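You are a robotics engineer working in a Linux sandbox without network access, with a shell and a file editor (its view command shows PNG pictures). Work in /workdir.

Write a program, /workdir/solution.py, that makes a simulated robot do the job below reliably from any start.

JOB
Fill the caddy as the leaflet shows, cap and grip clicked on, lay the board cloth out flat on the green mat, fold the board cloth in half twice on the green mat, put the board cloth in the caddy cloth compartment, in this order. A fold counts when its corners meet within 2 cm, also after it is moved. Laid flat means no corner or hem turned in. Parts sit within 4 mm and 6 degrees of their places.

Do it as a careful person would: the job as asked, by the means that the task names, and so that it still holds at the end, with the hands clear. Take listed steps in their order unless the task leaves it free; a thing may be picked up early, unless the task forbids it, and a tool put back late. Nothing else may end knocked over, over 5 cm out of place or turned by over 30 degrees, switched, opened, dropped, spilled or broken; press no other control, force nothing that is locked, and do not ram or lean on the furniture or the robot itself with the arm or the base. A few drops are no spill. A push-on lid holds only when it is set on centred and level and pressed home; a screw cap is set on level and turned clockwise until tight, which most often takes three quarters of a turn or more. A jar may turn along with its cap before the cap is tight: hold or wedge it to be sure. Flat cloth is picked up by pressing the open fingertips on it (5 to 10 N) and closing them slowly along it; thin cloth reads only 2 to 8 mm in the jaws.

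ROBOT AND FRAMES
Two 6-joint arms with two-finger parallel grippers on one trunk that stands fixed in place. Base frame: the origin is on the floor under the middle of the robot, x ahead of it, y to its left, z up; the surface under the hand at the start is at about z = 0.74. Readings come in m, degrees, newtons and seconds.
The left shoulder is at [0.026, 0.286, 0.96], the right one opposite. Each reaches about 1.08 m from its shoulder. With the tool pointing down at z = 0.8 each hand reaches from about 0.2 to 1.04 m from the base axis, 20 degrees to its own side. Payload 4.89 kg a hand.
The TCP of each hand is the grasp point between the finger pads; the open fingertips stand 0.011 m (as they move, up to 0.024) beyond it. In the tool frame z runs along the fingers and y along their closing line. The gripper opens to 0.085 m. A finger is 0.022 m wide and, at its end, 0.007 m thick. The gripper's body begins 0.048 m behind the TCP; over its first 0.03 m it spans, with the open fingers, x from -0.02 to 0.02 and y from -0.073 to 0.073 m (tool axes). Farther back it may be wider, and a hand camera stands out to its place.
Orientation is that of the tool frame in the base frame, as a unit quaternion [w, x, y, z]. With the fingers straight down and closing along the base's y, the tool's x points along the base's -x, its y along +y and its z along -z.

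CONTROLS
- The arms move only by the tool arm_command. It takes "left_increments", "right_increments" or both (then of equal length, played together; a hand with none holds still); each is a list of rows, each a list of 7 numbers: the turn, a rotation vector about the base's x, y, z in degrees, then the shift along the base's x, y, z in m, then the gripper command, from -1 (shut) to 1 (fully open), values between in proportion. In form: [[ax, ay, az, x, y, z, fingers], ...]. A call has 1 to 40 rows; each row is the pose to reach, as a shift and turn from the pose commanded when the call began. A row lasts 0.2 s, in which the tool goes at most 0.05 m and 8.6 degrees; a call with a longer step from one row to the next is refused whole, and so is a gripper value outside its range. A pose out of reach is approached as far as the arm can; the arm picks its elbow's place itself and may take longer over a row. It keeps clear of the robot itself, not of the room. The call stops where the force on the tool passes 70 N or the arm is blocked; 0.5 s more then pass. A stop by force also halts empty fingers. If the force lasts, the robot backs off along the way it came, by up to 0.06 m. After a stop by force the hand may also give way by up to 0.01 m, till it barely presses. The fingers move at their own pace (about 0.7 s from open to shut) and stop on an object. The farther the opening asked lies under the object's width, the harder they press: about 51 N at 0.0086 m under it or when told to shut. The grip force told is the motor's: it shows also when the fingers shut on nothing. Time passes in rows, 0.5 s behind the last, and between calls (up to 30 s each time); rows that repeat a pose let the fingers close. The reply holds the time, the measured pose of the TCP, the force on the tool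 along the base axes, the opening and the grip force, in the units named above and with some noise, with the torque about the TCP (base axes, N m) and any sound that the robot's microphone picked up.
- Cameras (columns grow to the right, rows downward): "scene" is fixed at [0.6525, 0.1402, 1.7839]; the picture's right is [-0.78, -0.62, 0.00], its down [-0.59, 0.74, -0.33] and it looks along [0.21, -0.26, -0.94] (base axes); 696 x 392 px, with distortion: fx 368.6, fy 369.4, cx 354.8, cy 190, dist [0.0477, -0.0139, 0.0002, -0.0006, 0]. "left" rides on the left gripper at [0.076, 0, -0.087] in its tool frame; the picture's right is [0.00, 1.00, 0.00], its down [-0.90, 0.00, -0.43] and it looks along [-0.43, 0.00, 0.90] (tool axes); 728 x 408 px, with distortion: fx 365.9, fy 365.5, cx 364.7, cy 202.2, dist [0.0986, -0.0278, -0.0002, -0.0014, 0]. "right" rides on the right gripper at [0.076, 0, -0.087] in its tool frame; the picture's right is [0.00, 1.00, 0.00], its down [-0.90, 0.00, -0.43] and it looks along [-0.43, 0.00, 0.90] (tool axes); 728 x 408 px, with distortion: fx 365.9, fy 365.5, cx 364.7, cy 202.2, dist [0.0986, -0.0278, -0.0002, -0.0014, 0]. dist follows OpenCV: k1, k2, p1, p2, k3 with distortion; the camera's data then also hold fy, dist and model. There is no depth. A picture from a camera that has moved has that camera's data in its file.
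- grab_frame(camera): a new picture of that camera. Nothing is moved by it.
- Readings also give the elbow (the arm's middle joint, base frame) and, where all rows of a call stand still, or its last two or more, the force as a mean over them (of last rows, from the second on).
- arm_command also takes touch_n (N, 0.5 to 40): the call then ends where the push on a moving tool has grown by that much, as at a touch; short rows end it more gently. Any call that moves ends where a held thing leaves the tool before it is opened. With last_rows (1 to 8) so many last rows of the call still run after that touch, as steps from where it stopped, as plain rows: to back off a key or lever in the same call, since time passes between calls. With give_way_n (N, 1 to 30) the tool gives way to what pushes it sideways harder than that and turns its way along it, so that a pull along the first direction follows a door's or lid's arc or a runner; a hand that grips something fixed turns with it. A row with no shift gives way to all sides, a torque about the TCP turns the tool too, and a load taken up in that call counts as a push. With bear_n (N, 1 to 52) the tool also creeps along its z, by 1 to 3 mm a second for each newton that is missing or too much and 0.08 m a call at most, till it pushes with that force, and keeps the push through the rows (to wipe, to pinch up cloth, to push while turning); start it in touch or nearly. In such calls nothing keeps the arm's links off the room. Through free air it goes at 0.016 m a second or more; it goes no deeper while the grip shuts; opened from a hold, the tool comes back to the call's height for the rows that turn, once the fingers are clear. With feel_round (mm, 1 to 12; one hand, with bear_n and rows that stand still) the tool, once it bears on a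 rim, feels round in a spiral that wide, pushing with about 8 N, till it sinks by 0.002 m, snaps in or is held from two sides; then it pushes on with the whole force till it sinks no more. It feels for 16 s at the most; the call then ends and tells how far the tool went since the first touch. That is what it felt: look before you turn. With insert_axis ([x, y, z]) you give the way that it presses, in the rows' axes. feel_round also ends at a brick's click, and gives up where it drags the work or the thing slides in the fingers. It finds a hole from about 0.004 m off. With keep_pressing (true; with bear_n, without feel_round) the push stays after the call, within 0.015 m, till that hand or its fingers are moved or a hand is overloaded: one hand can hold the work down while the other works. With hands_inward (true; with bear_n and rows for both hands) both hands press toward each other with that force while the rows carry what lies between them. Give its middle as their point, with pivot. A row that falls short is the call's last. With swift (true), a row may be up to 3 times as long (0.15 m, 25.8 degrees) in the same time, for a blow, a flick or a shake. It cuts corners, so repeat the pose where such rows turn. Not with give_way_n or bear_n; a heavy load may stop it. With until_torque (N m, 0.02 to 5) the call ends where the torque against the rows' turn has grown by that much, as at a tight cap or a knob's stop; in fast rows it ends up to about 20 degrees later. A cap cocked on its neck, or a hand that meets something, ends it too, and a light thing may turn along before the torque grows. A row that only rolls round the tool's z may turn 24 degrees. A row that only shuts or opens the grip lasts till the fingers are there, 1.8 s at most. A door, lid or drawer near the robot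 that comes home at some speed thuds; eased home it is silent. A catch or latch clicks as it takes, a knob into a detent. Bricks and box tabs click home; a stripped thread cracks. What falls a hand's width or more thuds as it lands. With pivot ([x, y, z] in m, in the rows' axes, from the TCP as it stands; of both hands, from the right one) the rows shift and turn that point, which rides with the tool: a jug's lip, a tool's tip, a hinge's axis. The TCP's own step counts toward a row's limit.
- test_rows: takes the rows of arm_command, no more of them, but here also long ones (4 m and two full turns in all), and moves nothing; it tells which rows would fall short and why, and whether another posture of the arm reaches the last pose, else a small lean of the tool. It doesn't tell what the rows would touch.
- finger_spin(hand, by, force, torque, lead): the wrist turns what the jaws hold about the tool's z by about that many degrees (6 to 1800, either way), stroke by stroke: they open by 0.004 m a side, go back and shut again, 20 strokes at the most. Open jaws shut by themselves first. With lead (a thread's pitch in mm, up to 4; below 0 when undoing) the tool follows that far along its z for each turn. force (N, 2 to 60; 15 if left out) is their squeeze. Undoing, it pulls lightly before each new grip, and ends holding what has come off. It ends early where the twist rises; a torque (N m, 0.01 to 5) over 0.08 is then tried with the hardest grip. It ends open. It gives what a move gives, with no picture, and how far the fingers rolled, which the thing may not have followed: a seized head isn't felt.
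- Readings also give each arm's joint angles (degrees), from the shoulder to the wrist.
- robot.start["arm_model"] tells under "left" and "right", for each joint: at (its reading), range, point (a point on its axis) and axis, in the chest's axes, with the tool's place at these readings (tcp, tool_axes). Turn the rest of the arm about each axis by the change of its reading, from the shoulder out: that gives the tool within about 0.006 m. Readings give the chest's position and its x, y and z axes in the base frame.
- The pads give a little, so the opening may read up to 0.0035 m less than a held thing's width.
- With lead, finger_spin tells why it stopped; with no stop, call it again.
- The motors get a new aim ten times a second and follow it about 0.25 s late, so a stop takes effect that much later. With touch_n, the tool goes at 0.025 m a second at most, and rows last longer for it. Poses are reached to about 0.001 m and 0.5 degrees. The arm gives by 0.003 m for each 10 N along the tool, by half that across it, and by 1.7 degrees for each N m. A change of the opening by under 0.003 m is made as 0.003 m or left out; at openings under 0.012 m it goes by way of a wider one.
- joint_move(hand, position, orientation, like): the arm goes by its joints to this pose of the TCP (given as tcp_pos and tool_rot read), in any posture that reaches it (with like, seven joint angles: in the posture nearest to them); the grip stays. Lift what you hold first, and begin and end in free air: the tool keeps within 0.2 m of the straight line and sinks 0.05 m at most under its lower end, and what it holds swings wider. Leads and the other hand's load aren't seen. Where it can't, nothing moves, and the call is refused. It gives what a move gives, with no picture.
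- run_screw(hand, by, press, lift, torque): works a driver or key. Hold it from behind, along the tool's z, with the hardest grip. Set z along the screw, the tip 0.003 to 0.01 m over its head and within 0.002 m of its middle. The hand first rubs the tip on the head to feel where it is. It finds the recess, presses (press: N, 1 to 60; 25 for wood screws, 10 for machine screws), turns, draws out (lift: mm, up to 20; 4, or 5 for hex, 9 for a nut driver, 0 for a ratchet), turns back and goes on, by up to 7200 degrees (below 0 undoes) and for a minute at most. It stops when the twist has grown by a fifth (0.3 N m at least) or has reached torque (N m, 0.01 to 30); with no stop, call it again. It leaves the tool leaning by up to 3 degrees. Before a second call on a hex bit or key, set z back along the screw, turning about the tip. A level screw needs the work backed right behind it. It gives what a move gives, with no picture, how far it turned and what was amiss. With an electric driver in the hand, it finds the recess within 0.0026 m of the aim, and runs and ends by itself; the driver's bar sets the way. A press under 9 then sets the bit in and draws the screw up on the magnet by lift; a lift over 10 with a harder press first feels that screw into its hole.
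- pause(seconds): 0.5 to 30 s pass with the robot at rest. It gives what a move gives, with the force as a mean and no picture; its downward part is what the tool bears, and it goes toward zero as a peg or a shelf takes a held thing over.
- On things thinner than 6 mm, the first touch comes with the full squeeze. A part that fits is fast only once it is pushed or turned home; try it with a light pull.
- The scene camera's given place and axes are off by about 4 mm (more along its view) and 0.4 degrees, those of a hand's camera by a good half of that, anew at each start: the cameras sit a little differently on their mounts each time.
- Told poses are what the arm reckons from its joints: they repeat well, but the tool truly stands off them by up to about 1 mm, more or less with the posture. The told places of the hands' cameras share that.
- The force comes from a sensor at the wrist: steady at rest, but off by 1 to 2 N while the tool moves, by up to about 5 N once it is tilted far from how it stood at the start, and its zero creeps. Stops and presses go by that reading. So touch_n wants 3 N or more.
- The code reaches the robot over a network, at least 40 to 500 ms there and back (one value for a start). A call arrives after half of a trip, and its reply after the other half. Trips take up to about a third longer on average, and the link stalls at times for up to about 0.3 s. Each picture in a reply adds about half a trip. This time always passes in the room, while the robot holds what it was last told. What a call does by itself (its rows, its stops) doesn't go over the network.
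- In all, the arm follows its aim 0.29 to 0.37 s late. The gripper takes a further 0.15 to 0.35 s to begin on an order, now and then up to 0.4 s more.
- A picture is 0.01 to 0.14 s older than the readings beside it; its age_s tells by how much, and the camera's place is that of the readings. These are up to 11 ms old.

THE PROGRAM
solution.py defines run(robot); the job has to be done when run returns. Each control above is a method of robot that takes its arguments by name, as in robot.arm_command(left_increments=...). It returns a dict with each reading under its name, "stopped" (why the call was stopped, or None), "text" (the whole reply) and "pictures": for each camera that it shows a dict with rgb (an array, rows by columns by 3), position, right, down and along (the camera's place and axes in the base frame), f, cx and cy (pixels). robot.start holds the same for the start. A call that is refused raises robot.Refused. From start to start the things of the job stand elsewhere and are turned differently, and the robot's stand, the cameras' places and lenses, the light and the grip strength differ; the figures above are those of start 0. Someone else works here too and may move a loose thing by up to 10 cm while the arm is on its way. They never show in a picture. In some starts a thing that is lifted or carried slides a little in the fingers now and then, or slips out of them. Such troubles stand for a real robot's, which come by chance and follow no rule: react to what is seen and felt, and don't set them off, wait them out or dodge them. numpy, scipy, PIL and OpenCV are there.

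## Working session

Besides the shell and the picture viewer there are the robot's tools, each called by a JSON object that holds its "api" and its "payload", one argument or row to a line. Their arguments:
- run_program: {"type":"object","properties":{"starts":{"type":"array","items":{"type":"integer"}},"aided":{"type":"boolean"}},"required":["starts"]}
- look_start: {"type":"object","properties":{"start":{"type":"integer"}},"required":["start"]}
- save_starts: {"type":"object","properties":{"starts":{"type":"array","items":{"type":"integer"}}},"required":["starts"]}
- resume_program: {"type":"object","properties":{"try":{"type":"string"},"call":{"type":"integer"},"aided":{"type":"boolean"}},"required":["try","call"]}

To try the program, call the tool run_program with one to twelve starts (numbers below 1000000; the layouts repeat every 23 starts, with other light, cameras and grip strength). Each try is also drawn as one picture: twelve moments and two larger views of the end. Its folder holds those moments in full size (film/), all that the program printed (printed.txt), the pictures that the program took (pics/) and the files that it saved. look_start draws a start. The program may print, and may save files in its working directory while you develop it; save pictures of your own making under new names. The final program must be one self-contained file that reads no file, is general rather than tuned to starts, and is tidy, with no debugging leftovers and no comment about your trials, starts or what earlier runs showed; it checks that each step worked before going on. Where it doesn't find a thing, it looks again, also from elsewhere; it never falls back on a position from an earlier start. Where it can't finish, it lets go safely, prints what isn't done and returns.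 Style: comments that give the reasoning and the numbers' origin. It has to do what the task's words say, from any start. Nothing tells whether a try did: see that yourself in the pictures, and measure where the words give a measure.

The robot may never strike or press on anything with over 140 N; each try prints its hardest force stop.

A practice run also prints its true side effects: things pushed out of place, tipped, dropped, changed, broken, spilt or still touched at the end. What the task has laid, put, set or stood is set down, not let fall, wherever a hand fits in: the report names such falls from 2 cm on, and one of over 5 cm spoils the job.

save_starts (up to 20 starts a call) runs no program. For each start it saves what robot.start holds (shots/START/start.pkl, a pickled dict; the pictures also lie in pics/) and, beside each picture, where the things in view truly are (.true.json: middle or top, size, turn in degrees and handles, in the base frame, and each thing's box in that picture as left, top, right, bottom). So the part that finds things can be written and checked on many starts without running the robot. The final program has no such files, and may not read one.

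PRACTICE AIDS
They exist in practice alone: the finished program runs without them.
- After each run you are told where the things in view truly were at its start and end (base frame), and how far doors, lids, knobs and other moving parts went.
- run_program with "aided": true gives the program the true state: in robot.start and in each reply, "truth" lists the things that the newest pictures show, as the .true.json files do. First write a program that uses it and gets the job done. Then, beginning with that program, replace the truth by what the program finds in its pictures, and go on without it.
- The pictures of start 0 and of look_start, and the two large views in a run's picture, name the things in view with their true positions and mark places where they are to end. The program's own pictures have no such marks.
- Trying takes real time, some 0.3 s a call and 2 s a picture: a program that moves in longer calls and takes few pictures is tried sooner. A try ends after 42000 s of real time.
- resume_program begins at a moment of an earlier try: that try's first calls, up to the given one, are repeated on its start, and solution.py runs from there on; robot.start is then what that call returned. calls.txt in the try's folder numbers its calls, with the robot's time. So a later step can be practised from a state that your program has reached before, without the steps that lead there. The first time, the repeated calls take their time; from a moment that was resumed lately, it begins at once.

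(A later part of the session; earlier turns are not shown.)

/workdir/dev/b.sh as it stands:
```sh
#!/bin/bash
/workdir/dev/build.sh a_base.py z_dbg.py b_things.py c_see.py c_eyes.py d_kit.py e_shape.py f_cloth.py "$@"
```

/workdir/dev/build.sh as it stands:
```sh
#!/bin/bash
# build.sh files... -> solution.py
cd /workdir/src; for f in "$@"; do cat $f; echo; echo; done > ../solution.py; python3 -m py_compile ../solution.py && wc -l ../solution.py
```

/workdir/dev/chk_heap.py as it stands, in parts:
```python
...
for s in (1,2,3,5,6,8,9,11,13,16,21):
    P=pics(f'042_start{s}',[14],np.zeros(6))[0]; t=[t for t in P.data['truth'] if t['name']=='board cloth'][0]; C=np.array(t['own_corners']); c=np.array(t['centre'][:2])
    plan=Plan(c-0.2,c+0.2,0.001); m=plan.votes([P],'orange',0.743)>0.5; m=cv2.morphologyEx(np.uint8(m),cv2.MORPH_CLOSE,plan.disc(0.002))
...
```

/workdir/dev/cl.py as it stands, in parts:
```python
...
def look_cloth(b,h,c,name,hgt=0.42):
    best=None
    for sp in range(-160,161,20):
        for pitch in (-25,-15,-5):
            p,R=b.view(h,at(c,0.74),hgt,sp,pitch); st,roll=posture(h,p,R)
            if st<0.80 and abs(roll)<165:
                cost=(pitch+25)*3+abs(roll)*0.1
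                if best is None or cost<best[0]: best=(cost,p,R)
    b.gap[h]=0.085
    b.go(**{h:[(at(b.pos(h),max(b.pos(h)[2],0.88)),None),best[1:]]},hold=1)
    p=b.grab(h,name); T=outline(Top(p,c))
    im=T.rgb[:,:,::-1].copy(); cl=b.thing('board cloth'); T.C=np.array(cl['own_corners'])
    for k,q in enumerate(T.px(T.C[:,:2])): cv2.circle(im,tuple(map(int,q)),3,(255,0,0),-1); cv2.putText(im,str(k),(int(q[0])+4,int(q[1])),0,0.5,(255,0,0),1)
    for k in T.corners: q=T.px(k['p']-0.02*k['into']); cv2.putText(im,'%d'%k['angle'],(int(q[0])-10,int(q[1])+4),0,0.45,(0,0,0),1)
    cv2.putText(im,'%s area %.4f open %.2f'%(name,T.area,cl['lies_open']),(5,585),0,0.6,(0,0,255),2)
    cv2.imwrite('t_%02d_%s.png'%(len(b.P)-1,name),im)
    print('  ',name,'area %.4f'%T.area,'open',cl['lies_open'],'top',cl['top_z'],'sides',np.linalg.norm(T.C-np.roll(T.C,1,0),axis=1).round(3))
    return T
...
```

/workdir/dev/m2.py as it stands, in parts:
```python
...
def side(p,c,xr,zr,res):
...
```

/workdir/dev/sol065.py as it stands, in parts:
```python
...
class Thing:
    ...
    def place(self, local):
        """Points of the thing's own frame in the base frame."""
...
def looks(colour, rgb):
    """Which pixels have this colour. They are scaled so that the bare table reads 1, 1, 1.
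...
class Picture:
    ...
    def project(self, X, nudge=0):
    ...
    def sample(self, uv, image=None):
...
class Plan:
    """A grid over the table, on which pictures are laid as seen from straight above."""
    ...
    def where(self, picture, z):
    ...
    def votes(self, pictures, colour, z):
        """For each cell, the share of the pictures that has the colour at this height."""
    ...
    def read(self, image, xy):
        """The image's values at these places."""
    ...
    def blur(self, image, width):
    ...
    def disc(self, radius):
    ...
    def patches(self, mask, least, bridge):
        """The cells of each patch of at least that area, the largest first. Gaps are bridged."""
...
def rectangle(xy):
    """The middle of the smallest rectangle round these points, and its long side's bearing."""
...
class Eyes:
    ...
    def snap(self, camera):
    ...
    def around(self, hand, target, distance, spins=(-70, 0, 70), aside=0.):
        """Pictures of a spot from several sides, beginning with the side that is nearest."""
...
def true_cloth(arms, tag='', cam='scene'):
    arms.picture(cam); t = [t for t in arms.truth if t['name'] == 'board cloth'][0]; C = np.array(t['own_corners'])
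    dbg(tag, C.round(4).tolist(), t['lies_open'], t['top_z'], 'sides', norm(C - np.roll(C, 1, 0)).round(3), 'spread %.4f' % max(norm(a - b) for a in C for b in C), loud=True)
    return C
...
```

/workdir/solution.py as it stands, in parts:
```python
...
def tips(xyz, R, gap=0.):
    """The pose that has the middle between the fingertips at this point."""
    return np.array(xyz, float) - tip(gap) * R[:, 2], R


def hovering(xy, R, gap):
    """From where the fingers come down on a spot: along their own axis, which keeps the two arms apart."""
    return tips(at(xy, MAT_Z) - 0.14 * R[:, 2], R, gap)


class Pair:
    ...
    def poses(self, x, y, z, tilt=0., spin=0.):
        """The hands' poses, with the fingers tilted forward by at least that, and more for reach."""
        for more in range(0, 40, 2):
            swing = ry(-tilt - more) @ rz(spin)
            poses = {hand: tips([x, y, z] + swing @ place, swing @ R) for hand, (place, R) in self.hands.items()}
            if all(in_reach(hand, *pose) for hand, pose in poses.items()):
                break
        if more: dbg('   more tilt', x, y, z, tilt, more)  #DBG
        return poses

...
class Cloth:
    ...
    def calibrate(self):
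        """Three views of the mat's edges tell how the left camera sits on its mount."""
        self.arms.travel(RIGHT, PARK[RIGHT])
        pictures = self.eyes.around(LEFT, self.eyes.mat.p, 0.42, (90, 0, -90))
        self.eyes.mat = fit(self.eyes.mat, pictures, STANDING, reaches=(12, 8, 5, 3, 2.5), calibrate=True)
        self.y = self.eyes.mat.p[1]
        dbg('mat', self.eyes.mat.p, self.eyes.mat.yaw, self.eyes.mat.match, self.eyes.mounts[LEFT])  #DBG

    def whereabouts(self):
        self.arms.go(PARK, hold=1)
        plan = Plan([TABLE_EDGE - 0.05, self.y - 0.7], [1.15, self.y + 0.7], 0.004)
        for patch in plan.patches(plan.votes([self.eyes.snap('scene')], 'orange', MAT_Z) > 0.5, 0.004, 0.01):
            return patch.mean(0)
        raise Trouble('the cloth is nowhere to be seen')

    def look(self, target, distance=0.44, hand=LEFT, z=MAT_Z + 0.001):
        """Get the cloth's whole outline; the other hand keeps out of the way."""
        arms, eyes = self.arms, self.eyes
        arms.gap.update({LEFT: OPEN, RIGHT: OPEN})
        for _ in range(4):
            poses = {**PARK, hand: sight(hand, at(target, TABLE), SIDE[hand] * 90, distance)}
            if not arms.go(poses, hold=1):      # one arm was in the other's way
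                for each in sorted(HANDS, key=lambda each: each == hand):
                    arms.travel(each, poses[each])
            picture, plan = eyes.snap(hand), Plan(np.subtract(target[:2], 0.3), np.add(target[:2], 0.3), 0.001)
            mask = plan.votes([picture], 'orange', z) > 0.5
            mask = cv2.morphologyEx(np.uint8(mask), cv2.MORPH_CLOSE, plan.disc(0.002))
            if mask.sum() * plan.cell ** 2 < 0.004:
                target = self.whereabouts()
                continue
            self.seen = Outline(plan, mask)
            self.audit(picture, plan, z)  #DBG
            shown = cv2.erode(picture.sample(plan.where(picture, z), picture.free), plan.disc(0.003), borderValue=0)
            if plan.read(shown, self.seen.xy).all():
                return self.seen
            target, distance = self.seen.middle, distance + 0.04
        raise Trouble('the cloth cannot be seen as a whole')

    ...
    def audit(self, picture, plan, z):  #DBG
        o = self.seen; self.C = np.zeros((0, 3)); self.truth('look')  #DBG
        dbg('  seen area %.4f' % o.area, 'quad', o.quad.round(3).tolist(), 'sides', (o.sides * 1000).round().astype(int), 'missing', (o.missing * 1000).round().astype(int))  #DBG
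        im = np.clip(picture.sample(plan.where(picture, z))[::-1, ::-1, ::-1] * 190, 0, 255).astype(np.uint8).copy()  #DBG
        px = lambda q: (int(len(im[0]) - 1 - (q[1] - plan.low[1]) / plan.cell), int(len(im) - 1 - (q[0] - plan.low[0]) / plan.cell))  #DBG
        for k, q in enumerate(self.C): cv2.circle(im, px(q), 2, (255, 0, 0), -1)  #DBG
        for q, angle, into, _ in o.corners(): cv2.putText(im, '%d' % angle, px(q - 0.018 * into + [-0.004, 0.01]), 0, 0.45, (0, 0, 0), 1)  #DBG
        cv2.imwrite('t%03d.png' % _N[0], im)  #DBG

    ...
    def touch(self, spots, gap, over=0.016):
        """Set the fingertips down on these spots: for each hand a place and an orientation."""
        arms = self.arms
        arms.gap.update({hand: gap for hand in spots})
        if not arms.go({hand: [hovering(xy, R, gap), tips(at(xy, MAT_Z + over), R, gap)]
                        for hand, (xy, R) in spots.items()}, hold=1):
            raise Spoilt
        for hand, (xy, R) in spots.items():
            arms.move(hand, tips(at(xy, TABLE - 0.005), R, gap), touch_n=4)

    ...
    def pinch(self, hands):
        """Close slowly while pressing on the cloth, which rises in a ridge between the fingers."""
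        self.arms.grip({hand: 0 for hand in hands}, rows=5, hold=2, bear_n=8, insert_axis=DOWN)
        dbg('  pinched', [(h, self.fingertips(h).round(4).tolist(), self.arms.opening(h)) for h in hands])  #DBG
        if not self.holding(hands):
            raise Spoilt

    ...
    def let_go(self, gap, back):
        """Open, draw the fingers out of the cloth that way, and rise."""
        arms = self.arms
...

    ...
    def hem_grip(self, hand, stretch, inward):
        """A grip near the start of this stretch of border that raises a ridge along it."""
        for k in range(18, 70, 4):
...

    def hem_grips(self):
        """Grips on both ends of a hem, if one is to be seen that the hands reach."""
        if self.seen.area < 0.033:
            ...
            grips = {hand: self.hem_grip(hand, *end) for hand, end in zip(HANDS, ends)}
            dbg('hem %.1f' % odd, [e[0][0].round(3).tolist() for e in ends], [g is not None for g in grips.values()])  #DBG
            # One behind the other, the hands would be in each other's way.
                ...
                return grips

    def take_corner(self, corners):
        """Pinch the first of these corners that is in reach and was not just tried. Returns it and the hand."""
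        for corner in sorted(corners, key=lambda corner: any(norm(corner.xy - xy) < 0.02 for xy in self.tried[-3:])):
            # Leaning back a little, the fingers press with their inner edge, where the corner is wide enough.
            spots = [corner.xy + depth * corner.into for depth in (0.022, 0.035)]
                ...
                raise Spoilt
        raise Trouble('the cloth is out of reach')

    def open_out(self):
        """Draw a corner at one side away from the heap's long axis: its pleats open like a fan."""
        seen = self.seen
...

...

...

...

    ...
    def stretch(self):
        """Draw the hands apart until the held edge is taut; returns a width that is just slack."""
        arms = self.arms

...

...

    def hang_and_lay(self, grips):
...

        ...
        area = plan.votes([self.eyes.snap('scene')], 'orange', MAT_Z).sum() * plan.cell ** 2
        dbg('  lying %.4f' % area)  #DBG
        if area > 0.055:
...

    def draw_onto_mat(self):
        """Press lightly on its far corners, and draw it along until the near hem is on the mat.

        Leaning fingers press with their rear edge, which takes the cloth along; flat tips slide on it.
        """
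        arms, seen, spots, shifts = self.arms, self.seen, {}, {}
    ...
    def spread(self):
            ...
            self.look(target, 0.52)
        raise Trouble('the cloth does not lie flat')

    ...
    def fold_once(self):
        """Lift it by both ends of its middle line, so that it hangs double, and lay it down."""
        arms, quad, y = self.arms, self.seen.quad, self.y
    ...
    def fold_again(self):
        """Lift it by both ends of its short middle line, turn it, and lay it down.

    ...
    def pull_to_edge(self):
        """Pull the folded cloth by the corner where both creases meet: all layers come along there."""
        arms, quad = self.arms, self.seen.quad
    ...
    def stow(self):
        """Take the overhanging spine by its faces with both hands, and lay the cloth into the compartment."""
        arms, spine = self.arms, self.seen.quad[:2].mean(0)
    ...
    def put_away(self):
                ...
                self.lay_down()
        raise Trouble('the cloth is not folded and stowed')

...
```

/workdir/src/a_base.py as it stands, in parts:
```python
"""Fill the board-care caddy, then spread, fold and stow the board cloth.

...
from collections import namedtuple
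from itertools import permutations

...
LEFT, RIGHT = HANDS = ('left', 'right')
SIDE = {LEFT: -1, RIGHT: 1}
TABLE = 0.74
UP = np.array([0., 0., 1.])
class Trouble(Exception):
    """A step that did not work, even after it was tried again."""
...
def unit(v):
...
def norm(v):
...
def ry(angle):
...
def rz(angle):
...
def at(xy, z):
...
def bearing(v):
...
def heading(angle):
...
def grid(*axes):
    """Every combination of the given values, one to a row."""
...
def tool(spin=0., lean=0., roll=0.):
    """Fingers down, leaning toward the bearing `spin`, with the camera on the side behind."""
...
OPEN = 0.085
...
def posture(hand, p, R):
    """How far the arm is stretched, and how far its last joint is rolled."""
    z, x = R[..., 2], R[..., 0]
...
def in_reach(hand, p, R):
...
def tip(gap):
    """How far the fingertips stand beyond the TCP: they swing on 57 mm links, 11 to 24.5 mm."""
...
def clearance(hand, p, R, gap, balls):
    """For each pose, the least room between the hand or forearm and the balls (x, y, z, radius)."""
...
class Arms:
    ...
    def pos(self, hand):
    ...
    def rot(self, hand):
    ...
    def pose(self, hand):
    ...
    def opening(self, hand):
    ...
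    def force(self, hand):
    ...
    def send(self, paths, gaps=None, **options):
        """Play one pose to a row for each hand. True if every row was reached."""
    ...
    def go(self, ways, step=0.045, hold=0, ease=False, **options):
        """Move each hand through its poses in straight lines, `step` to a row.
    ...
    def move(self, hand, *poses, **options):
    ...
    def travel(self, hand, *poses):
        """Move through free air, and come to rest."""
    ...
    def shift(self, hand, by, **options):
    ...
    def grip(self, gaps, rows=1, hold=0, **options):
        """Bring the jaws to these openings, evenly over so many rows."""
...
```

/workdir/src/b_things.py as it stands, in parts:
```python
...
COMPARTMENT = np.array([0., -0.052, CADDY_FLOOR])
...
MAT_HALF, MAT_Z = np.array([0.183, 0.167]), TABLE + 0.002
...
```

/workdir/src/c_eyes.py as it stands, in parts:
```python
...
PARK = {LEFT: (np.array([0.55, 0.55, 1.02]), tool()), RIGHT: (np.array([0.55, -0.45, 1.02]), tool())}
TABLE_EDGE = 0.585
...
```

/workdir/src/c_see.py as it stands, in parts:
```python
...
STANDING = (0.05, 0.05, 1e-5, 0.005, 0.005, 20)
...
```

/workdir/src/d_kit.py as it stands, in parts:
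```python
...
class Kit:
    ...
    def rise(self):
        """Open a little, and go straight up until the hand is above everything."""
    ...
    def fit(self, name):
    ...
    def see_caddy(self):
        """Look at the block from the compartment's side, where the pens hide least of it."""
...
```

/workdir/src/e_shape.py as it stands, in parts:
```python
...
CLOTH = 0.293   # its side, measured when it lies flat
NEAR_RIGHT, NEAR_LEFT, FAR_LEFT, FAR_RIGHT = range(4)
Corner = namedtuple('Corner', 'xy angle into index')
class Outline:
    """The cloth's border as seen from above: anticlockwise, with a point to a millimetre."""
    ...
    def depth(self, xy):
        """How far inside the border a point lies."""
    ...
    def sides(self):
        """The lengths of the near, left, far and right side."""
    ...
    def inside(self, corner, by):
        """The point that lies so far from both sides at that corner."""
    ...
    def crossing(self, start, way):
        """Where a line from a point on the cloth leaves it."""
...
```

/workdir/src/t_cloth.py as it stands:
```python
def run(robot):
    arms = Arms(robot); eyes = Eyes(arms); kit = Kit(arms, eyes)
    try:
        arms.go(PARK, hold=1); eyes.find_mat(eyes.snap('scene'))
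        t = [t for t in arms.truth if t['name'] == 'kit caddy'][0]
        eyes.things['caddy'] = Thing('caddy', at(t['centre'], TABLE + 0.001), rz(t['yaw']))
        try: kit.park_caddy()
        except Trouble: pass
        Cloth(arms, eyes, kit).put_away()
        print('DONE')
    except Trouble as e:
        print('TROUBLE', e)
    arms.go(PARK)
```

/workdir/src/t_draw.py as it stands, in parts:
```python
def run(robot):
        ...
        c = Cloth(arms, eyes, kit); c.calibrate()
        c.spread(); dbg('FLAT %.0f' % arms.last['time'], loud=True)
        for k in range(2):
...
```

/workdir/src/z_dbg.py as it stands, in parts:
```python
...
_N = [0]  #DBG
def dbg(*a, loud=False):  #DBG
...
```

```bash
cd /workdir; cat > src/f_cloth.py <<'E'
# ---------------------------------------------------------------- spreading, folding, stowing

DOWN = [0, 0, -1]
BITE = 0.04     # the opening with which the cloth is pinched
FINGER = 0.011  # half a finger's width


def tips(xyz, R, gap=0.):
    """The pose that has the middle between the fingertips at this point."""
    return np.array(xyz, float) - tip(gap) * R[:, 2], R


def hovering(xy, R, gap):
    """From where the fingers come down on a spot: along their own axis, which keeps the two arms apart."""
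    return tips(at(xy, MAT_Z) - 0.14 * R[:, 2], R, gap)


class Pair:
    """The hands as one body: for each, its fingertips' place from their middle and its orientation."""

    def __init__(self, hands):
        self.hands = hands

    @classmethod
    def abreast(cls, width, spin, lean):
        return cls({hand: (np.array([0, -SIDE[hand] * width / 2, 0]), tool(SIDE[hand] * spin, lean))
                    for hand in HANDS})

    def poses(self, x, y, z, tilt=0., spin=0.):
        """The hands' poses, with the fingers tilted forward by at least that, and more for reach."""
        for more in range(0, 40, 2):
            swing = ry(-tilt - more) @ rz(spin)
            poses = {hand: tips([x, y, z] + swing @ place, swing @ R) for hand, (place, R) in self.hands.items()}
            if all(in_reach(hand, *pose) for hand, pose in poses.items()):
                break
        if more: dbg('   more tilt', x, y, z, tilt, more)  #DBG
        return poses

    def ways(self, stops):
        poses = [self.poses(*stop) for stop in stops]
        return {hand: [pose[hand] for pose in poses] for hand in self.hands}


class Spoilt(Exception):
    """A move went wrong, and the cloth has to be looked at anew."""


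class Cloth:
    def __init__(self, arms, eyes, kit):
        self.arms, self.eyes, self.kit = arms, eyes, kit
        self.y = eyes.mat.p[1]
        self.seen = None    # its latest outline
        self.tried = []     # where corners were pinched

    # ---- looking

    def park(self, hand):
        if norm(self.arms.pos(hand) - PARK[hand][0]) > 0.01:
            self.arms.gap[hand] = OPEN
            self.arms.travel(hand, PARK[hand])

    def calibrate(self):
        """Three views of the mat's edges tell how the left camera sits on its mount."""
        self.park(RIGHT)
        pictures = self.eyes.around(LEFT, self.eyes.mat.p, 0.42, (90, 0, -90))
        self.eyes.mat = fit(self.eyes.mat, pictures, STANDING, reaches=(12, 8, 5, 3, 2.5), calibrate=True)
        self.y = self.eyes.mat.p[1]
        dbg('mat', self.eyes.mat.p, self.eyes.mat.yaw, self.eyes.mat.match, self.eyes.mounts[LEFT])  #DBG

    def whereabouts(self):
        for hand in (RIGHT, LEFT):
            self.park(hand)
        plan = Plan([TABLE_EDGE - 0.05, self.y - 0.7], [1.15, self.y + 0.7], 0.004)
        for patch in plan.patches(plan.votes([self.eyes.snap('scene')], 'orange', MAT_Z) > 0.5, 0.004, 0.01):
            return patch.mean(0)
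        raise Trouble('the cloth is nowhere to be seen')

    def look(self, target, distance, z=MAT_Z + 0.001):
        """Get the cloth's whole outline, with one hand; the other keeps out of the way."""
        for _ in range(5):
            hand, other = (LEFT, RIGHT) if target[1] > self.y - 0.12 else (RIGHT, LEFT)
            self.park(other)
            self.arms.gap[hand] = OPEN
            picture = self.eyes.look(hand, at(target, TABLE), SIDE[hand] * 90, distance)
            plan = Plan(np.subtract(target[:2], 0.3), np.add(target[:2], 0.3), 0.001)
            mask = plan.votes([picture], 'orange', z) > 0.5
            mask = cv2.morphologyEx(np.uint8(mask), cv2.MORPH_CLOSE, plan.disc(0.002))
            if mask.sum() * plan.cell ** 2 < 0.004:
                target = self.whereabouts()
                continue
            self.seen = Outline(plan, mask)
            self.audit(picture, plan, z)  #DBG
            shown = cv2.erode(picture.sample(plan.where(picture, z), picture.free), plan.disc(0.003), borderValue=0)
            if plan.read(shown, self.seen.xy).all():
                return picture
            target, distance = self.seen.middle, min(distance + 0.06, 0.58)
        raise Trouble('the cloth cannot be seen as a whole')

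    def truth(self, tag, camera=None):  #DBG
        if camera and self.arms.robot.start.get('truth'): self.arms.picture(camera)  #DBG
        for t in self.arms.truth or ():  #DBG
            if t['name'] == 'board cloth':  #DBG
                C = np.array(t['own_corners']); self.C = C; d = sorted(norm(a - b) for i, a in enumerate(C) for b in C[:i])  #DBG
                dbg('TRUE', tag, '%.0f' % self.arms.last['time'], C.round(3).tolist(), 'open', t['lies_open'], 'top', t['top_z'], 'pairs', (np.array(d) * 1000).round().astype(int).tolist())  #DBG
                return d  #DBG

    def audit(self, picture, plan, z):  #DBG
        o = self.seen; self.C = np.zeros((0, 3)); self.truth('look')  #DBG
        dbg('  seen area %.4f' % o.area, 'quad', o.quad.round(3).tolist(), 'sides', (o.sides * 1000).round().astype(int), 'missing', (o.missing * 1000).round().astype(int))  #DBG
        im = np.clip(picture.sample(plan.where(picture, z))[::-1, ::-1, ::-1] * 190, 0, 255).astype(np.uint8).copy()  #DBG
        px = lambda q: (int(len(im[0]) - 1 - (q[1] - plan.low[1]) / plan.cell), int(len(im) - 1 - (q[0] - plan.low[0]) / plan.cell))  #DBG
        for k, q in enumerate(self.C): cv2.circle(im, px(q), 5, (255, 0, 0), -1)  #DBG
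        cv2.imwrite('t%03d.png' % _N[0], im)  #DBG

    # ---- the hands' moves

    def fingertips(self, hand):
        return self.arms.pos(hand) + tip(0) * self.arms.rot(hand)[:, 2]

    def orientation(self, hand, places, spins, leans, gap):
        """The orientation nearest to the first spin and lean in which the hand gets to all the places."""
        options = [(abs(spin - spins[0]) + 0.7 * abs(lean - leans[0]), tool(spin, lean))
                   for spin in spins for lean in leans]
        obstacles = self.eyes.obstacles()
        for _, R in sorted(options, key=lambda option: option[0]):
            p = np.array([pose[0] for xy in places for pose in (tips(at(xy, TABLE), R, gap), hovering(xy, R, gap))])
            Rs = np.tile(R, (len(p), 1, 1))
            if in_reach(hand, p, Rs).all() and clearance(hand, p, Rs, gap, obstacles).min() > 0.006:
                return R
        return None

    def touch(self, spots, gap, over=0.016):
        """Set the fingertips down on these spots: for each hand a place and an orientation."""
        arms = self.arms
        if any(R is None for _, R in spots.values()):
            raise Spoilt
        arms.gap.update({hand: gap for hand in spots})
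        if not arms.go({hand: [hovering(xy, R, gap), tips(at(xy, MAT_Z + over), R, gap)]
                        for hand, (xy, R) in spots.items()}, hold=1):
            raise Spoilt
        for hand, (xy, R) in spots.items():
            arms.move(hand, tips(at(xy, TABLE - 0.005), R, gap), touch_n=4)

    def holding(self, hand):
        """The jaws read 0 when they are empty, 0.002 on a single ridge of cloth and 0.008 on a wad."""
        return 0.001 < self.arms.opening(hand) < 0.012

    def pinch(self, hands):
        """Close slowly while pressing on the cloth, which rises in a ridge between the fingers."""
        self.arms.grip({hand: 0 for hand in hands}, rows=5, hold=2, bear_n=8, insert_axis=DOWN)
        dbg('  pinched', [(h, self.fingertips(h).round(4).tolist(), self.arms.opening(h)) for h in hands])  #DBG
        if not all(map(self.holding, hands)):
            raise Spoilt

    def carry(self, ways, **options):
        if not self.arms.go(ways, **options) or not all(map(self.holding, ways)):
            dbg('LOST', [self.arms.opening(h) for h in ways], self.arms.last['stopped'])  #DBG
            raise Spoilt

    def let_go(self, gap, back):
        """Open, draw the fingers out of the cloth that way, and rise."""
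        arms = self.arms
        arms.grip({hand: gap for hand in back}, rows=2)
        arms.go({hand: [(arms.pos(hand) + back[hand], None), (arms.pos(hand) + back[hand] + 0.1 * UP, None)]
                 for hand in back}, step=0.025)

    def along_fingers(self):
        return {hand: -0.04 * self.arms.rot(hand)[:, 2] for hand in HANDS}

    def lay_down(self):
        """After a slip: set down on the table whatever the hands still hold, and let go."""
        arms = self.arms
        held = [hand for hand in HANDS if self.holding(hand)]
        for hand in HANDS:
            if hand not in held and norm(arms.pos(hand) - PARK[hand][0]) > 0.01:
                self.let_go(0.05, {hand: 0.01 * UP})
                self.park(hand)
        if len(held) == 1 and self.fingertips(held[0])[2] > 0.79:
            self.trail(held[0])
        elif held:
            down = min(0.765 - min(self.fingertips(hand)[2] for hand in held), 0)
            arms.go({hand: (arms.pos(hand) + down * UP, None) for hand in held}, step=0.02, touch_n=15)
            self.let_go(0.05, {hand: 0.01 * UP for hand in held})

    # ---- spreading

    def corner_grip(self, hand, corner, depth):
        """Leaning back a little, the fingers press with their inner edge, where the corner is wide enough."""
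        xy = corner.xy + depth * corner.into
        R = self.orientation(hand, [xy], [bearing(corner.into)], (-4, -10, -16, -22, 6, 14, 22), BITE)
        return None if R is None or xy[0] < TABLE_EDGE + 0.03 else (xy, R)

    def take_corner(self, corners):
        """Pinch the first of these corners that is in reach and was not just tried. Returns it and the hand."""
        corners = sorted(corners, key=lambda corner: any(norm(corner.xy - xy) < 0.02 for xy in self.tried[-2:]))
        for corner, hand in product([*corners, *self.seen.spots()], HANDS):
            grips = [self.corner_grip(hand, corner, depth) for depth in (0.022, 0.035)]
            if None not in grips:
                break
        else:
            raise Trouble('the cloth is out of reach')
        self.tried.append(corner.xy)
        self.park(RIGHT if hand == LEFT else LEFT)
        for xy, R in grips:
            self.touch({hand: (xy, R)}, BITE, over=0.06)
            try:
                self.pinch([hand])
                self.carry({hand: tips(at(xy, TABLE + 0.04), R)}, step=0.015, hold=1)
                return corner, hand
            except Spoilt:
                self.let_go(BITE, {hand: 0.01 * UP})
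        raise Spoilt

    def open_out(self):
        """Draw a corner at one side away from the heap's long axis: its pleats open like a fan."""
        seen = self.seen
        middle, along = rectangle(seen.xy)
        home = np.array([0.78, self.y])

        def outward(corner):
            return heading(along + 90) * np.sign((corner.xy - middle) @ heading(along + 90))

        def worth(corner):
            return ((corner.xy - middle + 0.3 * (home - middle)) @ outward(corner)
                    - 0.3 * abs((corner.xy - middle) @ heading(along)) - 0.0012 * max(corner.angle - 105, 0))

        corner, hand = self.take_corner(sorted(seen.corners(), key=worth, reverse=True))
        start = corner.xy
        end = np.clip(start + 0.24 * unit(outward(corner) + 9 * (home - start)), home - [0.1, 0.1], home + [0.1, 0.3])
        dbg('OPEN OUT', hand, start, end)  #DBG
        R = self.orientation(hand, [end], bearing(start - end) + np.array([0, 30, -30, 60, -60, 90, -90, 135, -135, 180]),
                             (0, 10, -10, 20, -20, 30), 0)
        if R is None:
            raise Spoilt
        self.carry({hand: [tips(at(end, TABLE + 0.03), R), tips(at(end, MAT_Z + 0.008), R)]}, step=0.025)
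        self.let_go(0.05, {hand: 0.02 * UP})
        return (seen.middle + end) / 2

    def trail(self, hand):
        """Let it hang at full length (its diagonal is 0.41), and lay it down in a line.

        What touches down first hung lowest, so that end of the line is a true corner. The left hand
        lays it aslant, with that end where it reaches best.
        """
        arms = self.arms
        start, end = ([0.88, 0.38], [0.67, 0.02]) if hand == LEFT else ([0.88, self.y], [0.66, self.y + 0.05])
        alone = Pair({hand: (np.zeros(3), tool())})
        self.carry({hand: [(at(arms.pos(hand), max(arms.pos(hand)[2], 0.98)), None), alone.poses(*start, 1.18, 35)[hand]]},
                   step=0.03, hold=5)
        self.carry(alone.ways([(*start, 1.14, 35), (*end, 0.765, 10)]), step=0.025)
        self.let_go(0.05, {hand: 0.02 * UP})
        return np.add(start, end) / 2

    def shake_out(self):
        """Hang it from an outlying corner; from a true one, that leaves it with nothing but pleats."""
        middle = self.seen.xy.mean(0)
        _, hand = self.take_corner(sorted(self.seen.corners(), key=lambda corner: (
            -norm(corner.xy - middle) - 0.5 * (corner.xy - middle) @ heading(60))))
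        dbg('SHAKE OUT', hand)  #DBG
        return self.trail(hand)

    def end_grips(self):
        """Grips on two opposite corners: only those can lie so far apart."""
        pairs = [(a, b) for a, b in permutations(self.seen.corners(), 2)
                 if norm(a.xy - b.xy) > 0.355 and a.xy[1] - b.xy[1] > 0.15]
        for ends in sorted(pairs, key=lambda ends: -norm(ends[0].xy - ends[1].xy)):
            grips = {hand: self.corner_grip(hand, corner, 0.028) for hand, corner in zip(HANDS, ends)}
            if None not in grips.values():
                return grips

    def hem_grip(self, hand, stretch, inward):
        """A grip near the start of this stretch of border that raises a ridge along it."""
        for k in range(18, 80, 4):
            along = unit(stretch[k + 40] - stretch[k - 8])
            across = inward * np.array([-along[1], along[0]])
            xy = stretch[k] + (0.008 + BITE / 2) * across
            # Both fingers have to be on the cloth with their whole width.
            if all(self.seen.depth(xy + side * (BITE / 2 + 0.002) * across - FINGER * along) > 0.004 for side in (-1, 1)):
                R = self.orientation(hand, [xy], bearing(along) + np.array([0, 12, -12, 24, -24]),
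                                     (12, 6, 18, 0, 24, -6, -12, -18), BITE)
                return None if R is None else (xy, R)

    def hem_grips(self):
        """Grips on both ends of a hem, if one is to be seen that the hands reach."""
        if self.seen.area < 0.031:
            return None     # a heap's border is all folds
        # What hung free in the last lay is now on the far side.
        hems = [hem for hem in self.seen.hems() if hem[0] < 3.5 and hem[1][:, 0].min() > TABLE_EDGE + 0.04]
        for odd, stretch in sorted(hems, key=lambda hem: hem[0] - 6 * hem[1][:, 0].mean()):
            ends = sorted([(stretch, 1), (stretch[::-1], -1)], key=lambda end: -end[0][0, 1])
            grips = {hand: self.hem_grip(hand, *end) for hand, end in zip(HANDS, ends)}
            dbg('hem %.1f' % odd, [e[0][0].round(3).tolist() for e in ends], [g is not None for g in grips.values()])  #DBG
            # One behind the other, the hands would be in each other's way.
            if None not in grips.values() and grips[LEFT][0][1] - grips[RIGHT][0][1] > 0.07:
                return grips

    def stretch(self):
        """Draw the hands apart until the held edge is taut; returns a width that is just slack."""
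        arms = self.arms

        def pull():
            return (arms.force(RIGHT)[1] - arms.force(LEFT)[1]) / 2

        slack = pull()
        for _ in range(30):
            width = self.fingertips(LEFT)[1] - self.fingertips(RIGHT)[1]
            if pull() - slack > 3.5 or width > 0.38:
                break
            self.carry({hand: (arms.pos(hand) - [0, SIDE[hand] * 0.004, 0], None) for hand in HANDS}, hold=2)
        dbg('  stretched', width, pull() - slack, [arms.opening(h) for h in HANDS])  #DBG
        return width - 0.006

    def hang_and_lay(self, grips):
        """Lift the cloth with both hands, stretch it, and lay it toward the robot.

        Dragged on, it unrolls what is tucked under at its far end. A held hem is let go beyond
        the table's edge, where it falls open.
        """
        arms = self.arms
        self.touch(grips, BITE, over=0.035)
        self.pinch(HANDS)
        width = norm(self.fingertips(LEFT) - self.fingertips(RIGHT))
        self.carry({hand: (arms.pos(hand) + 0.06 * UP, None) for hand in HANDS}, step=0.015, hold=1)
        self.carry(Pair.abreast(width - 0.015, 90, 15).poses(0.8, max(self.y, 0.06), 1.07, 15), step=0.03, hold=3)
        width = self.stretch()
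        pair, y = Pair.abreast(width, 90, 15), max(self.y, width / 2 - 0.11)    # the right hand keeps off the caddy
        self.truth('hanging', 'scene')  #DBG
        self.carry(pair.ways([(0.98, y, 1.05, 45)]), step=0.03, hold=3, ease=True)
        self.carry(pair.ways([(0.93, y, 0.98, 45), (0.82, y, 0.86, 45), (0.67, y, 0.775, 40)]), step=0.025, hold=1)
        # Only a sheet that lies open has weight enough on the table to stay there.
        plan = Plan([0.7, y - 0.25], [1.05, y + 0.25], 0.003)
        area = plan.votes([self.eyes.snap('scene')], 'orange', MAT_Z).sum() * plan.cell ** 2
        dbg('  lying %.4f' % area)  #DBG
        if area > 0.055:
            self.carry(pair.ways([(TABLE_EDGE - 0.04, y, 0.75, 45)]), step=0.025, hold=1)
        self.let_go(0.03, self.along_fingers())

    def draw_onto_mat(self):
        """Press lightly on its far corners, and draw it along until the near hem is on the mat.

        Leaning fingers press with their rear edge, which takes the cloth along; flat tips slide on it.
        """
        arms, seen, spots, shifts = self.arms, self.seen, {}, {}
        for hand, corner in ((LEFT, FAR_LEFT), (RIGHT, FAR_RIGHT)):
            start, end = seen.inside(corner, 0.022), np.array([0.942, self.y - SIDE[hand] * (seen.sides[2] / 2 - 0.021)])
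            R = self.orientation(hand, [start, end + [FINGER, 0]], SIDE[hand] * np.array([15, 0]), range(30, 46, 3), 0)
            spots[hand], shifts[hand] = (start + [FINGER, 0], R), at(end - start, 0)
        self.touch(spots, 0)
        arms.go({hand: (arms.pos(hand) + shifts[hand], None) for hand in HANDS},
                step=0.008, hold=2, bear_n=4, insert_axis=DOWN)
        arms.go({hand: (arms.pos(hand) + [-0.05, 0, 0.15], None) for hand in HANDS})

    def on_mat(self):
        return self.eyes.on_mat(np.c_[self.seen.quad, np.full(4, MAT_Z)], 0).all()

    def spread(self):
        self.look(self.whereabouts(), 0.42)
        fresh = True    # the pleats of a heap that was not yet hung up open most easily like a fan
        for _ in range(40):
            seen, target = self.seen, np.array([0.78, self.y])
            whole, sharp = abs(seen.sides - CLOTH) < 0.009, seen.missing < 0.007
            if whole.all() and sharp.all() and self.on_mat():
                return
            try:
                if whole[2] and sharp[2:].all() and seen.quad[2:, 0].max() < 0.87 and seen.area > 0.055:
                    dbg('DRAW')  #DBG
                    self.draw_onto_mat()
                elif grips := self.hem_grips() or self.end_grips():
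                    dbg('HANG', norm(grips[LEFT][0] - grips[RIGHT][0]))  #DBG
                    self.hang_and_lay(grips)
                elif fresh and seen.middle[1] > self.y:
                    fresh, target = False, seen.middle
                    target = self.open_out()
                else:
                    target = seen.middle
                    target = self.shake_out()
            except Spoilt:
                dbg('spoilt')  #DBG
                self.settle()
            self.look(target, 0.52)
        raise Trouble('the cloth does not lie flat')

    def settle(self):
        try:
            self.lay_down()
        except Spoilt:      # the other hand lost it too
            self.lay_down()

    # ---- folding

    def fold_once(self):
        """Lift it by both ends of its middle line, so that it hangs double, and lay it down."""
        quad, y = self.seen.quad, self.y
        ends = {LEFT: quad[[NEAR_LEFT, FAR_LEFT]].mean(0), RIGHT: quad[[NEAR_RIGHT, FAR_RIGHT]].mean(0)}
        across = unit(ends[LEFT] - ends[RIGHT])
        spots = {hand: ends[hand] + SIDE[hand] * 0.02 * across for hand in HANDS}
        lean = next(lean for lean in range(10, 40, 2) if in_reach(RIGHT, *tips(at(spots[RIGHT], 0.9), tool(90, lean))))
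        self.touch({hand: (spots[hand], tool(bearing(SIDE[hand] * across), lean)) for hand in HANDS}, BITE)
        self.pinch(HANDS)
        pair = Pair.abreast(norm(self.fingertips(LEFT) - self.fingertips(RIGHT)), 90, lean)
        self.carry(pair.ways([(quad[:, 0].mean() + 0.02, y, 0.85), (0.87, y, 0.9)]), step=0.02, hold=2)
        self.carry(pair.ways([(0.87, y, 0.885, 10), (0.8, y, 0.825, 20), (0.73, y, 0.77, 40), (0.7, y, 0.753, 45)]),
                   step=0.02, hold=1)
        self.let_go(0.025, self.along_fingers())
        self.look([0.77, y], 0.42)
        dbg('FOLD1', np.round(self.truth('fold1') or [], 3)[:2], loud=True)  #DBG
        if (abs(self.seen.sides - CLOTH / np.array([1, 2, 1, 2])) > [0.012, 0.007, 0.012, 0.007]).any() or not self.on_mat():
            raise Spoilt

    def pinch_lower_hem(self, hem, out):
        """Fingers that press on two layers pinch only the upper one. So that is pushed back first."""
        arms, R, strip = self.arms, tool(bearing(-out), -3), 0.
        for _ in range(4):
            self.touch({LEFT: (hem - (strip + 0.014 - FINGER) * out, R)}, BITE)
            arms.shift(LEFT, at(-0.023 * out, 0), step=0.003, hold=1, bear_n=5, insert_axis=DOWN)
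            arms.move(LEFT, (arms.pos(LEFT) + 0.012 * UP, None), tips(at(hem + 0.003 * out, MAT_Z + 0.013), R, BITE), hold=2)
            hem, strip = bared_strip(self.eyes.snap(LEFT), hem, out)
            dbg('  strip', hem, strip)  #DBG
            if strip > 0.013:
                xy = hem + (FINGER - 0.009) * out
                arms.move(LEFT, tips(at(xy, MAT_Z + 0.01), R, BITE))
                arms.move(LEFT, tips(at(xy, TABLE - 0.005), R, BITE), touch_n=4)
                return self.pinch([LEFT])
        raise Spoilt

    def fold_again(self):
        """Lift it by both ends of its short middle line, turn it, and lay it down."""
        arms, quad = self.arms, self.seen.quad
        middle = quad.mean(0)
        out = unit(quad[2:].mean(0) - quad[:2].mean(0))
        crease, R = self.seen.crossing(middle, -out), tool(bearing(out), 25)
        self.pinch_lower_hem(self.seen.crossing(middle, out), out)
        arms.gap[RIGHT] = 0.036
        arms.travel(RIGHT, hovering(crease - 0.05 * out - [0, 0.1], R, 0.036))
        self.touch({RIGHT: (crease + 0.014 * out, R)}, 0.036, over=0.02)
        self.pinch([RIGHT])
        self.truth('pinched', LEFT)  #DBG
        ends = {hand: self.fingertips(hand) for hand in HANDS}
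        middle, back = (ends[LEFT] + ends[RIGHT]) / 2, rz(-bearing(out))
        pair = Pair({hand: (back @ (ends[hand] - middle), back @ arms.rot(hand)) for hand in HANDS})
        # On its way to the table's edge it will move 0.12 to the right, and has to stay clear of the caddy.
        y = np.clip(self.eyes.things['caddy'].p[1] + 0.33, self.y - 0.07, self.y + 0.07)
        self.carry(pair.ways([(*middle[:2], 0.9, 0, bearing(out))]), step=0.02, hold=2)
        self.carry(pair.ways([(*(middle[:2] + t * ([0.88, y] - middle[:2])), 0.9, 15 * t, 90 * t)
                              for t in np.linspace(0, 1, 7)[1:]]), hold=2)
        self.truth('turned', 'scene')  #DBG
        self.carry(pair.ways([(x, y, z, tilt, 90) for x, z, tilt in [
            (0.9, 0.875, 20), (0.885, 0.865, 20), (0.84, 0.856, 20), (0.79, 0.82, 30), (0.745, 0.777, 40),
            (0.715, 0.76, 45)]]), step=0.015, hold=1)
        self.let_go(0.025, {hand: 0.04 * unit([-1, 0, 1]) for hand in HANDS})
        self.check_stack([0.77, y], MAT_Z + 0.003, 'FOLD2')
        if self.arms.robot.start.get('truth') and self.C[:, 2].max() > 0.751:  #DBG
            for f in (10, 25):  #DBG
                self.touch({LEFT: (self.C[self.C[:, 2].argmax(), :2] - 0.006, tool(-45))}, 0, over=0.03)  #DBG
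                arms.grip({LEFT: 0}, rows=1, hold=12, bear_n=f, insert_axis=DOWN); arms.shift(LEFT, 0.1 * UP, hold=3); self.truth('pressed', LEFT)  #DBG

    def check_stack(self, target, z, tag):
        self.look(target, 0.28, z)
        dbg(tag, np.round(self.truth(tag) or [], 3)[-1:], '%.0f' % self.arms.last['time'], 'area %.4f' % self.seen.area, loud=True)  #DBG
        if self.seen.area > 0.0232 or (abs(self.seen.sides - CLOTH / 2) > 0.018).any():
            raise Spoilt

    # ---- stowing

    def pull_to_edge(self):
        """Pull the folded cloth by the corner where both creases meet: all layers come along there."""
        arms, quad = self.arms, self.seen.quad
        along = unit(quad[NEAR_LEFT] - quad[NEAR_RIGHT])
        out = np.array([along[1], -along[0]])
        R = rz(bearing(out)) @ ry(-5) @ tool(90)
        self.park(LEFT)
        # The far finger stands 0.028 inside the spine, and stays there while the near one scoops it up.
        self.touch({RIGHT: (quad[NEAR_RIGHT] + 0.018 * along + 0.008 * out, R)}, BITE, over=0.02)
        shares = np.minimum(np.arange(1, 10) / 7, 1)
        arms.send({RIGHT: [(arms.pos(RIGHT) + at(0.022 * share * out, 0), R) for share in shares]},
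                  {RIGHT: BITE * (1 - shares)}, bear_n=8, insert_axis=DOWN)
        dbg('  scooped', arms.opening(RIGHT))  #DBG
        p, by = arms.pos(RIGHT), TABLE_EDGE - 0.035 - quad[NEAR_RIGHT, 0]
        self.carry({RIGHT: [(p + 0.004 * UP, R), (p + [by, 0.8 * by, 0.002], R)]}, step=0.012, hold=1)
        shares = np.minimum(np.arange(1, 8) / 5, 1)
        arms.send({RIGHT: [(arms.pos(RIGHT) - at(0.015 * share * out, 0), R) for share in shares]}, {RIGHT: BITE * shares})
        arms.shift(RIGHT, 0.1 * UP)
        self.look(self.seen.middle + [by, 0.8 * by], 0.3, TABLE + 0.003)
        dbg('EDGE', np.round(self.truth('edge') or [], 3)[-1:], self.seen.quad[:2].round(3).tolist(), loud=True)  #DBG

    def stow(self):
        """Take the overhanging spine by its faces with both hands, and lay the cloth into the compartment."""
        arms, spine = self.arms, self.seen.quad[:2].mean(0)
        self.park(LEFT)
        self.kit.see_caddy()
        self.park(RIGHT)
        x, y = self.eyes.things['caddy'].place(COMPARTMENT)[:2]
        wall = x + 0.099
        pair = Pair.abreast(0.118, 90, 11)
        arms.gap.update({LEFT: 0.05, RIGHT: 0.05})
        arms.go(Pair.abreast(0.22, 90, 11).ways([(0.56, spine[1], 0.95, 40)]))
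        at_edge = TABLE_EDGE - 0.005
        arms.go(pair.ways([(0.53, spine[1], 0.8, 65), (0.53, spine[1], 0.745, 65), (at_edge, spine[1], 0.743, 65)]), step=0.025, hold=1)
        arms.grip({LEFT: 0, RIGHT: 0}, rows=5, hold=2)
        dbg('  faces', [(arms.opening(h), arms.force(h)) for h in HANDS])  #DBG
        self.carry(pair.ways([(0.59, spine[1], 0.78, 55), (0.63, spine[1], 0.85, 30), (0.68, spine[1], 0.92, 20)]), step=0.02, hold=2)
        self.carry(pair.ways([(wall - 0.05, y, 0.92, 25)]), step=0.03, hold=2, ease=True)
        self.truth('over', 'scene')  #DBG
        self.carry(pair.ways([(wall - 0.04, y, 0.887, 28), (wall + 0.002, y, 0.887, 30)]), step=0.012, hold=1)
        self.carry(pair.ways([(wall - back, y, z, tilt) for back, z, tilt in [
            (0.002, 0.868, 30), (0.035, 0.85, 28), (0.08, 0.82, 28), (0.13, 0.778, 30), (0.155, 0.76, 35)]]), step=0.015, hold=1)
        self.let_go(0.018, {hand: np.array([-0.018, 0, 0.034]) for hand in HANDS})
        self.check_stack([x, y], TABLE + 0.008, 'STOWED')

    def put_away(self):
        self.calibrate()
        for _ in range(3):
            self.spread()
            dbg('FLAT %.0f' % self.arms.last['time'], loud=True)  #DBG
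            try:
                self.fold_once()
                self.fold_again()
                self.pull_to_edge()
                self.stow()
                if self.arms.last['time'] < AGAIN: continue  #DBG
                return
            except Spoilt:
                dbg('SPOILT', loud=True)  #DBG
                self.settle()
        raise Trouble('the cloth is not folded and stowed')
E
cat >> src/e_shape.py <<'E'

    def spots(self):
        """Places all over the cloth, the innermost first, for when no corner can be taken."""
        points = grid(*(np.arange(low, high, 0.02) for low, high in zip(self.xy.min(0), self.xy.max(0))))
        return [Corner(xy - 0.028 * heading(way), 180, heading(way), 0)
                for xy in sorted(points, key=self.depth, reverse=True)[:20] for way in (0, 90, -90)]


def bared_strip(picture, hem, out):
    """Where the lower layer ends, and how far from there the upper one's hem shows as a dark line."""
    inward, aside = np.arange(-0.012, 0.035, 0.0005), np.arange(-0.012, 0.0121, 0.001)
    xy = hem - inward[:, None, None] * out + aside[:, None] * [-out[1], out[0]]
    rgb = picture.sample(picture.project(np.dstack([xy, np.full(xy.shape[:2], MAT_Z + 0.002)])))
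    edge = (looks('orange', rgb).mean(1) > 0.5).argmax()
    red = cv2.blur(rgb[..., 0], (3, 1))
    dark = 1 - red / cv2.morphologyEx(red, cv2.MORPH_CLOSE, np.ones((9, 1), np.uint8))
    dark[:edge + 4] = 0
    line = np.median(inward[dark.argmax(0)]) if np.median(dark.max(0)) > 0.06 else inward[edge]
    return hem - inward[edge] * out, line - inward[edge]
E
sed -i 's/from itertools import permutations/from itertools import permutations, product/' src/a_base.py
echo "AGAIN = 0  #DBG" >> src/z_dbg.py
sed -i 's/^AGAIN = 0/AGAIN = 600/' src/z_dbg.py
dev/b.sh t_cloth.py; python3 -c "import solution"
```

```text
2054 ../solution.py
```

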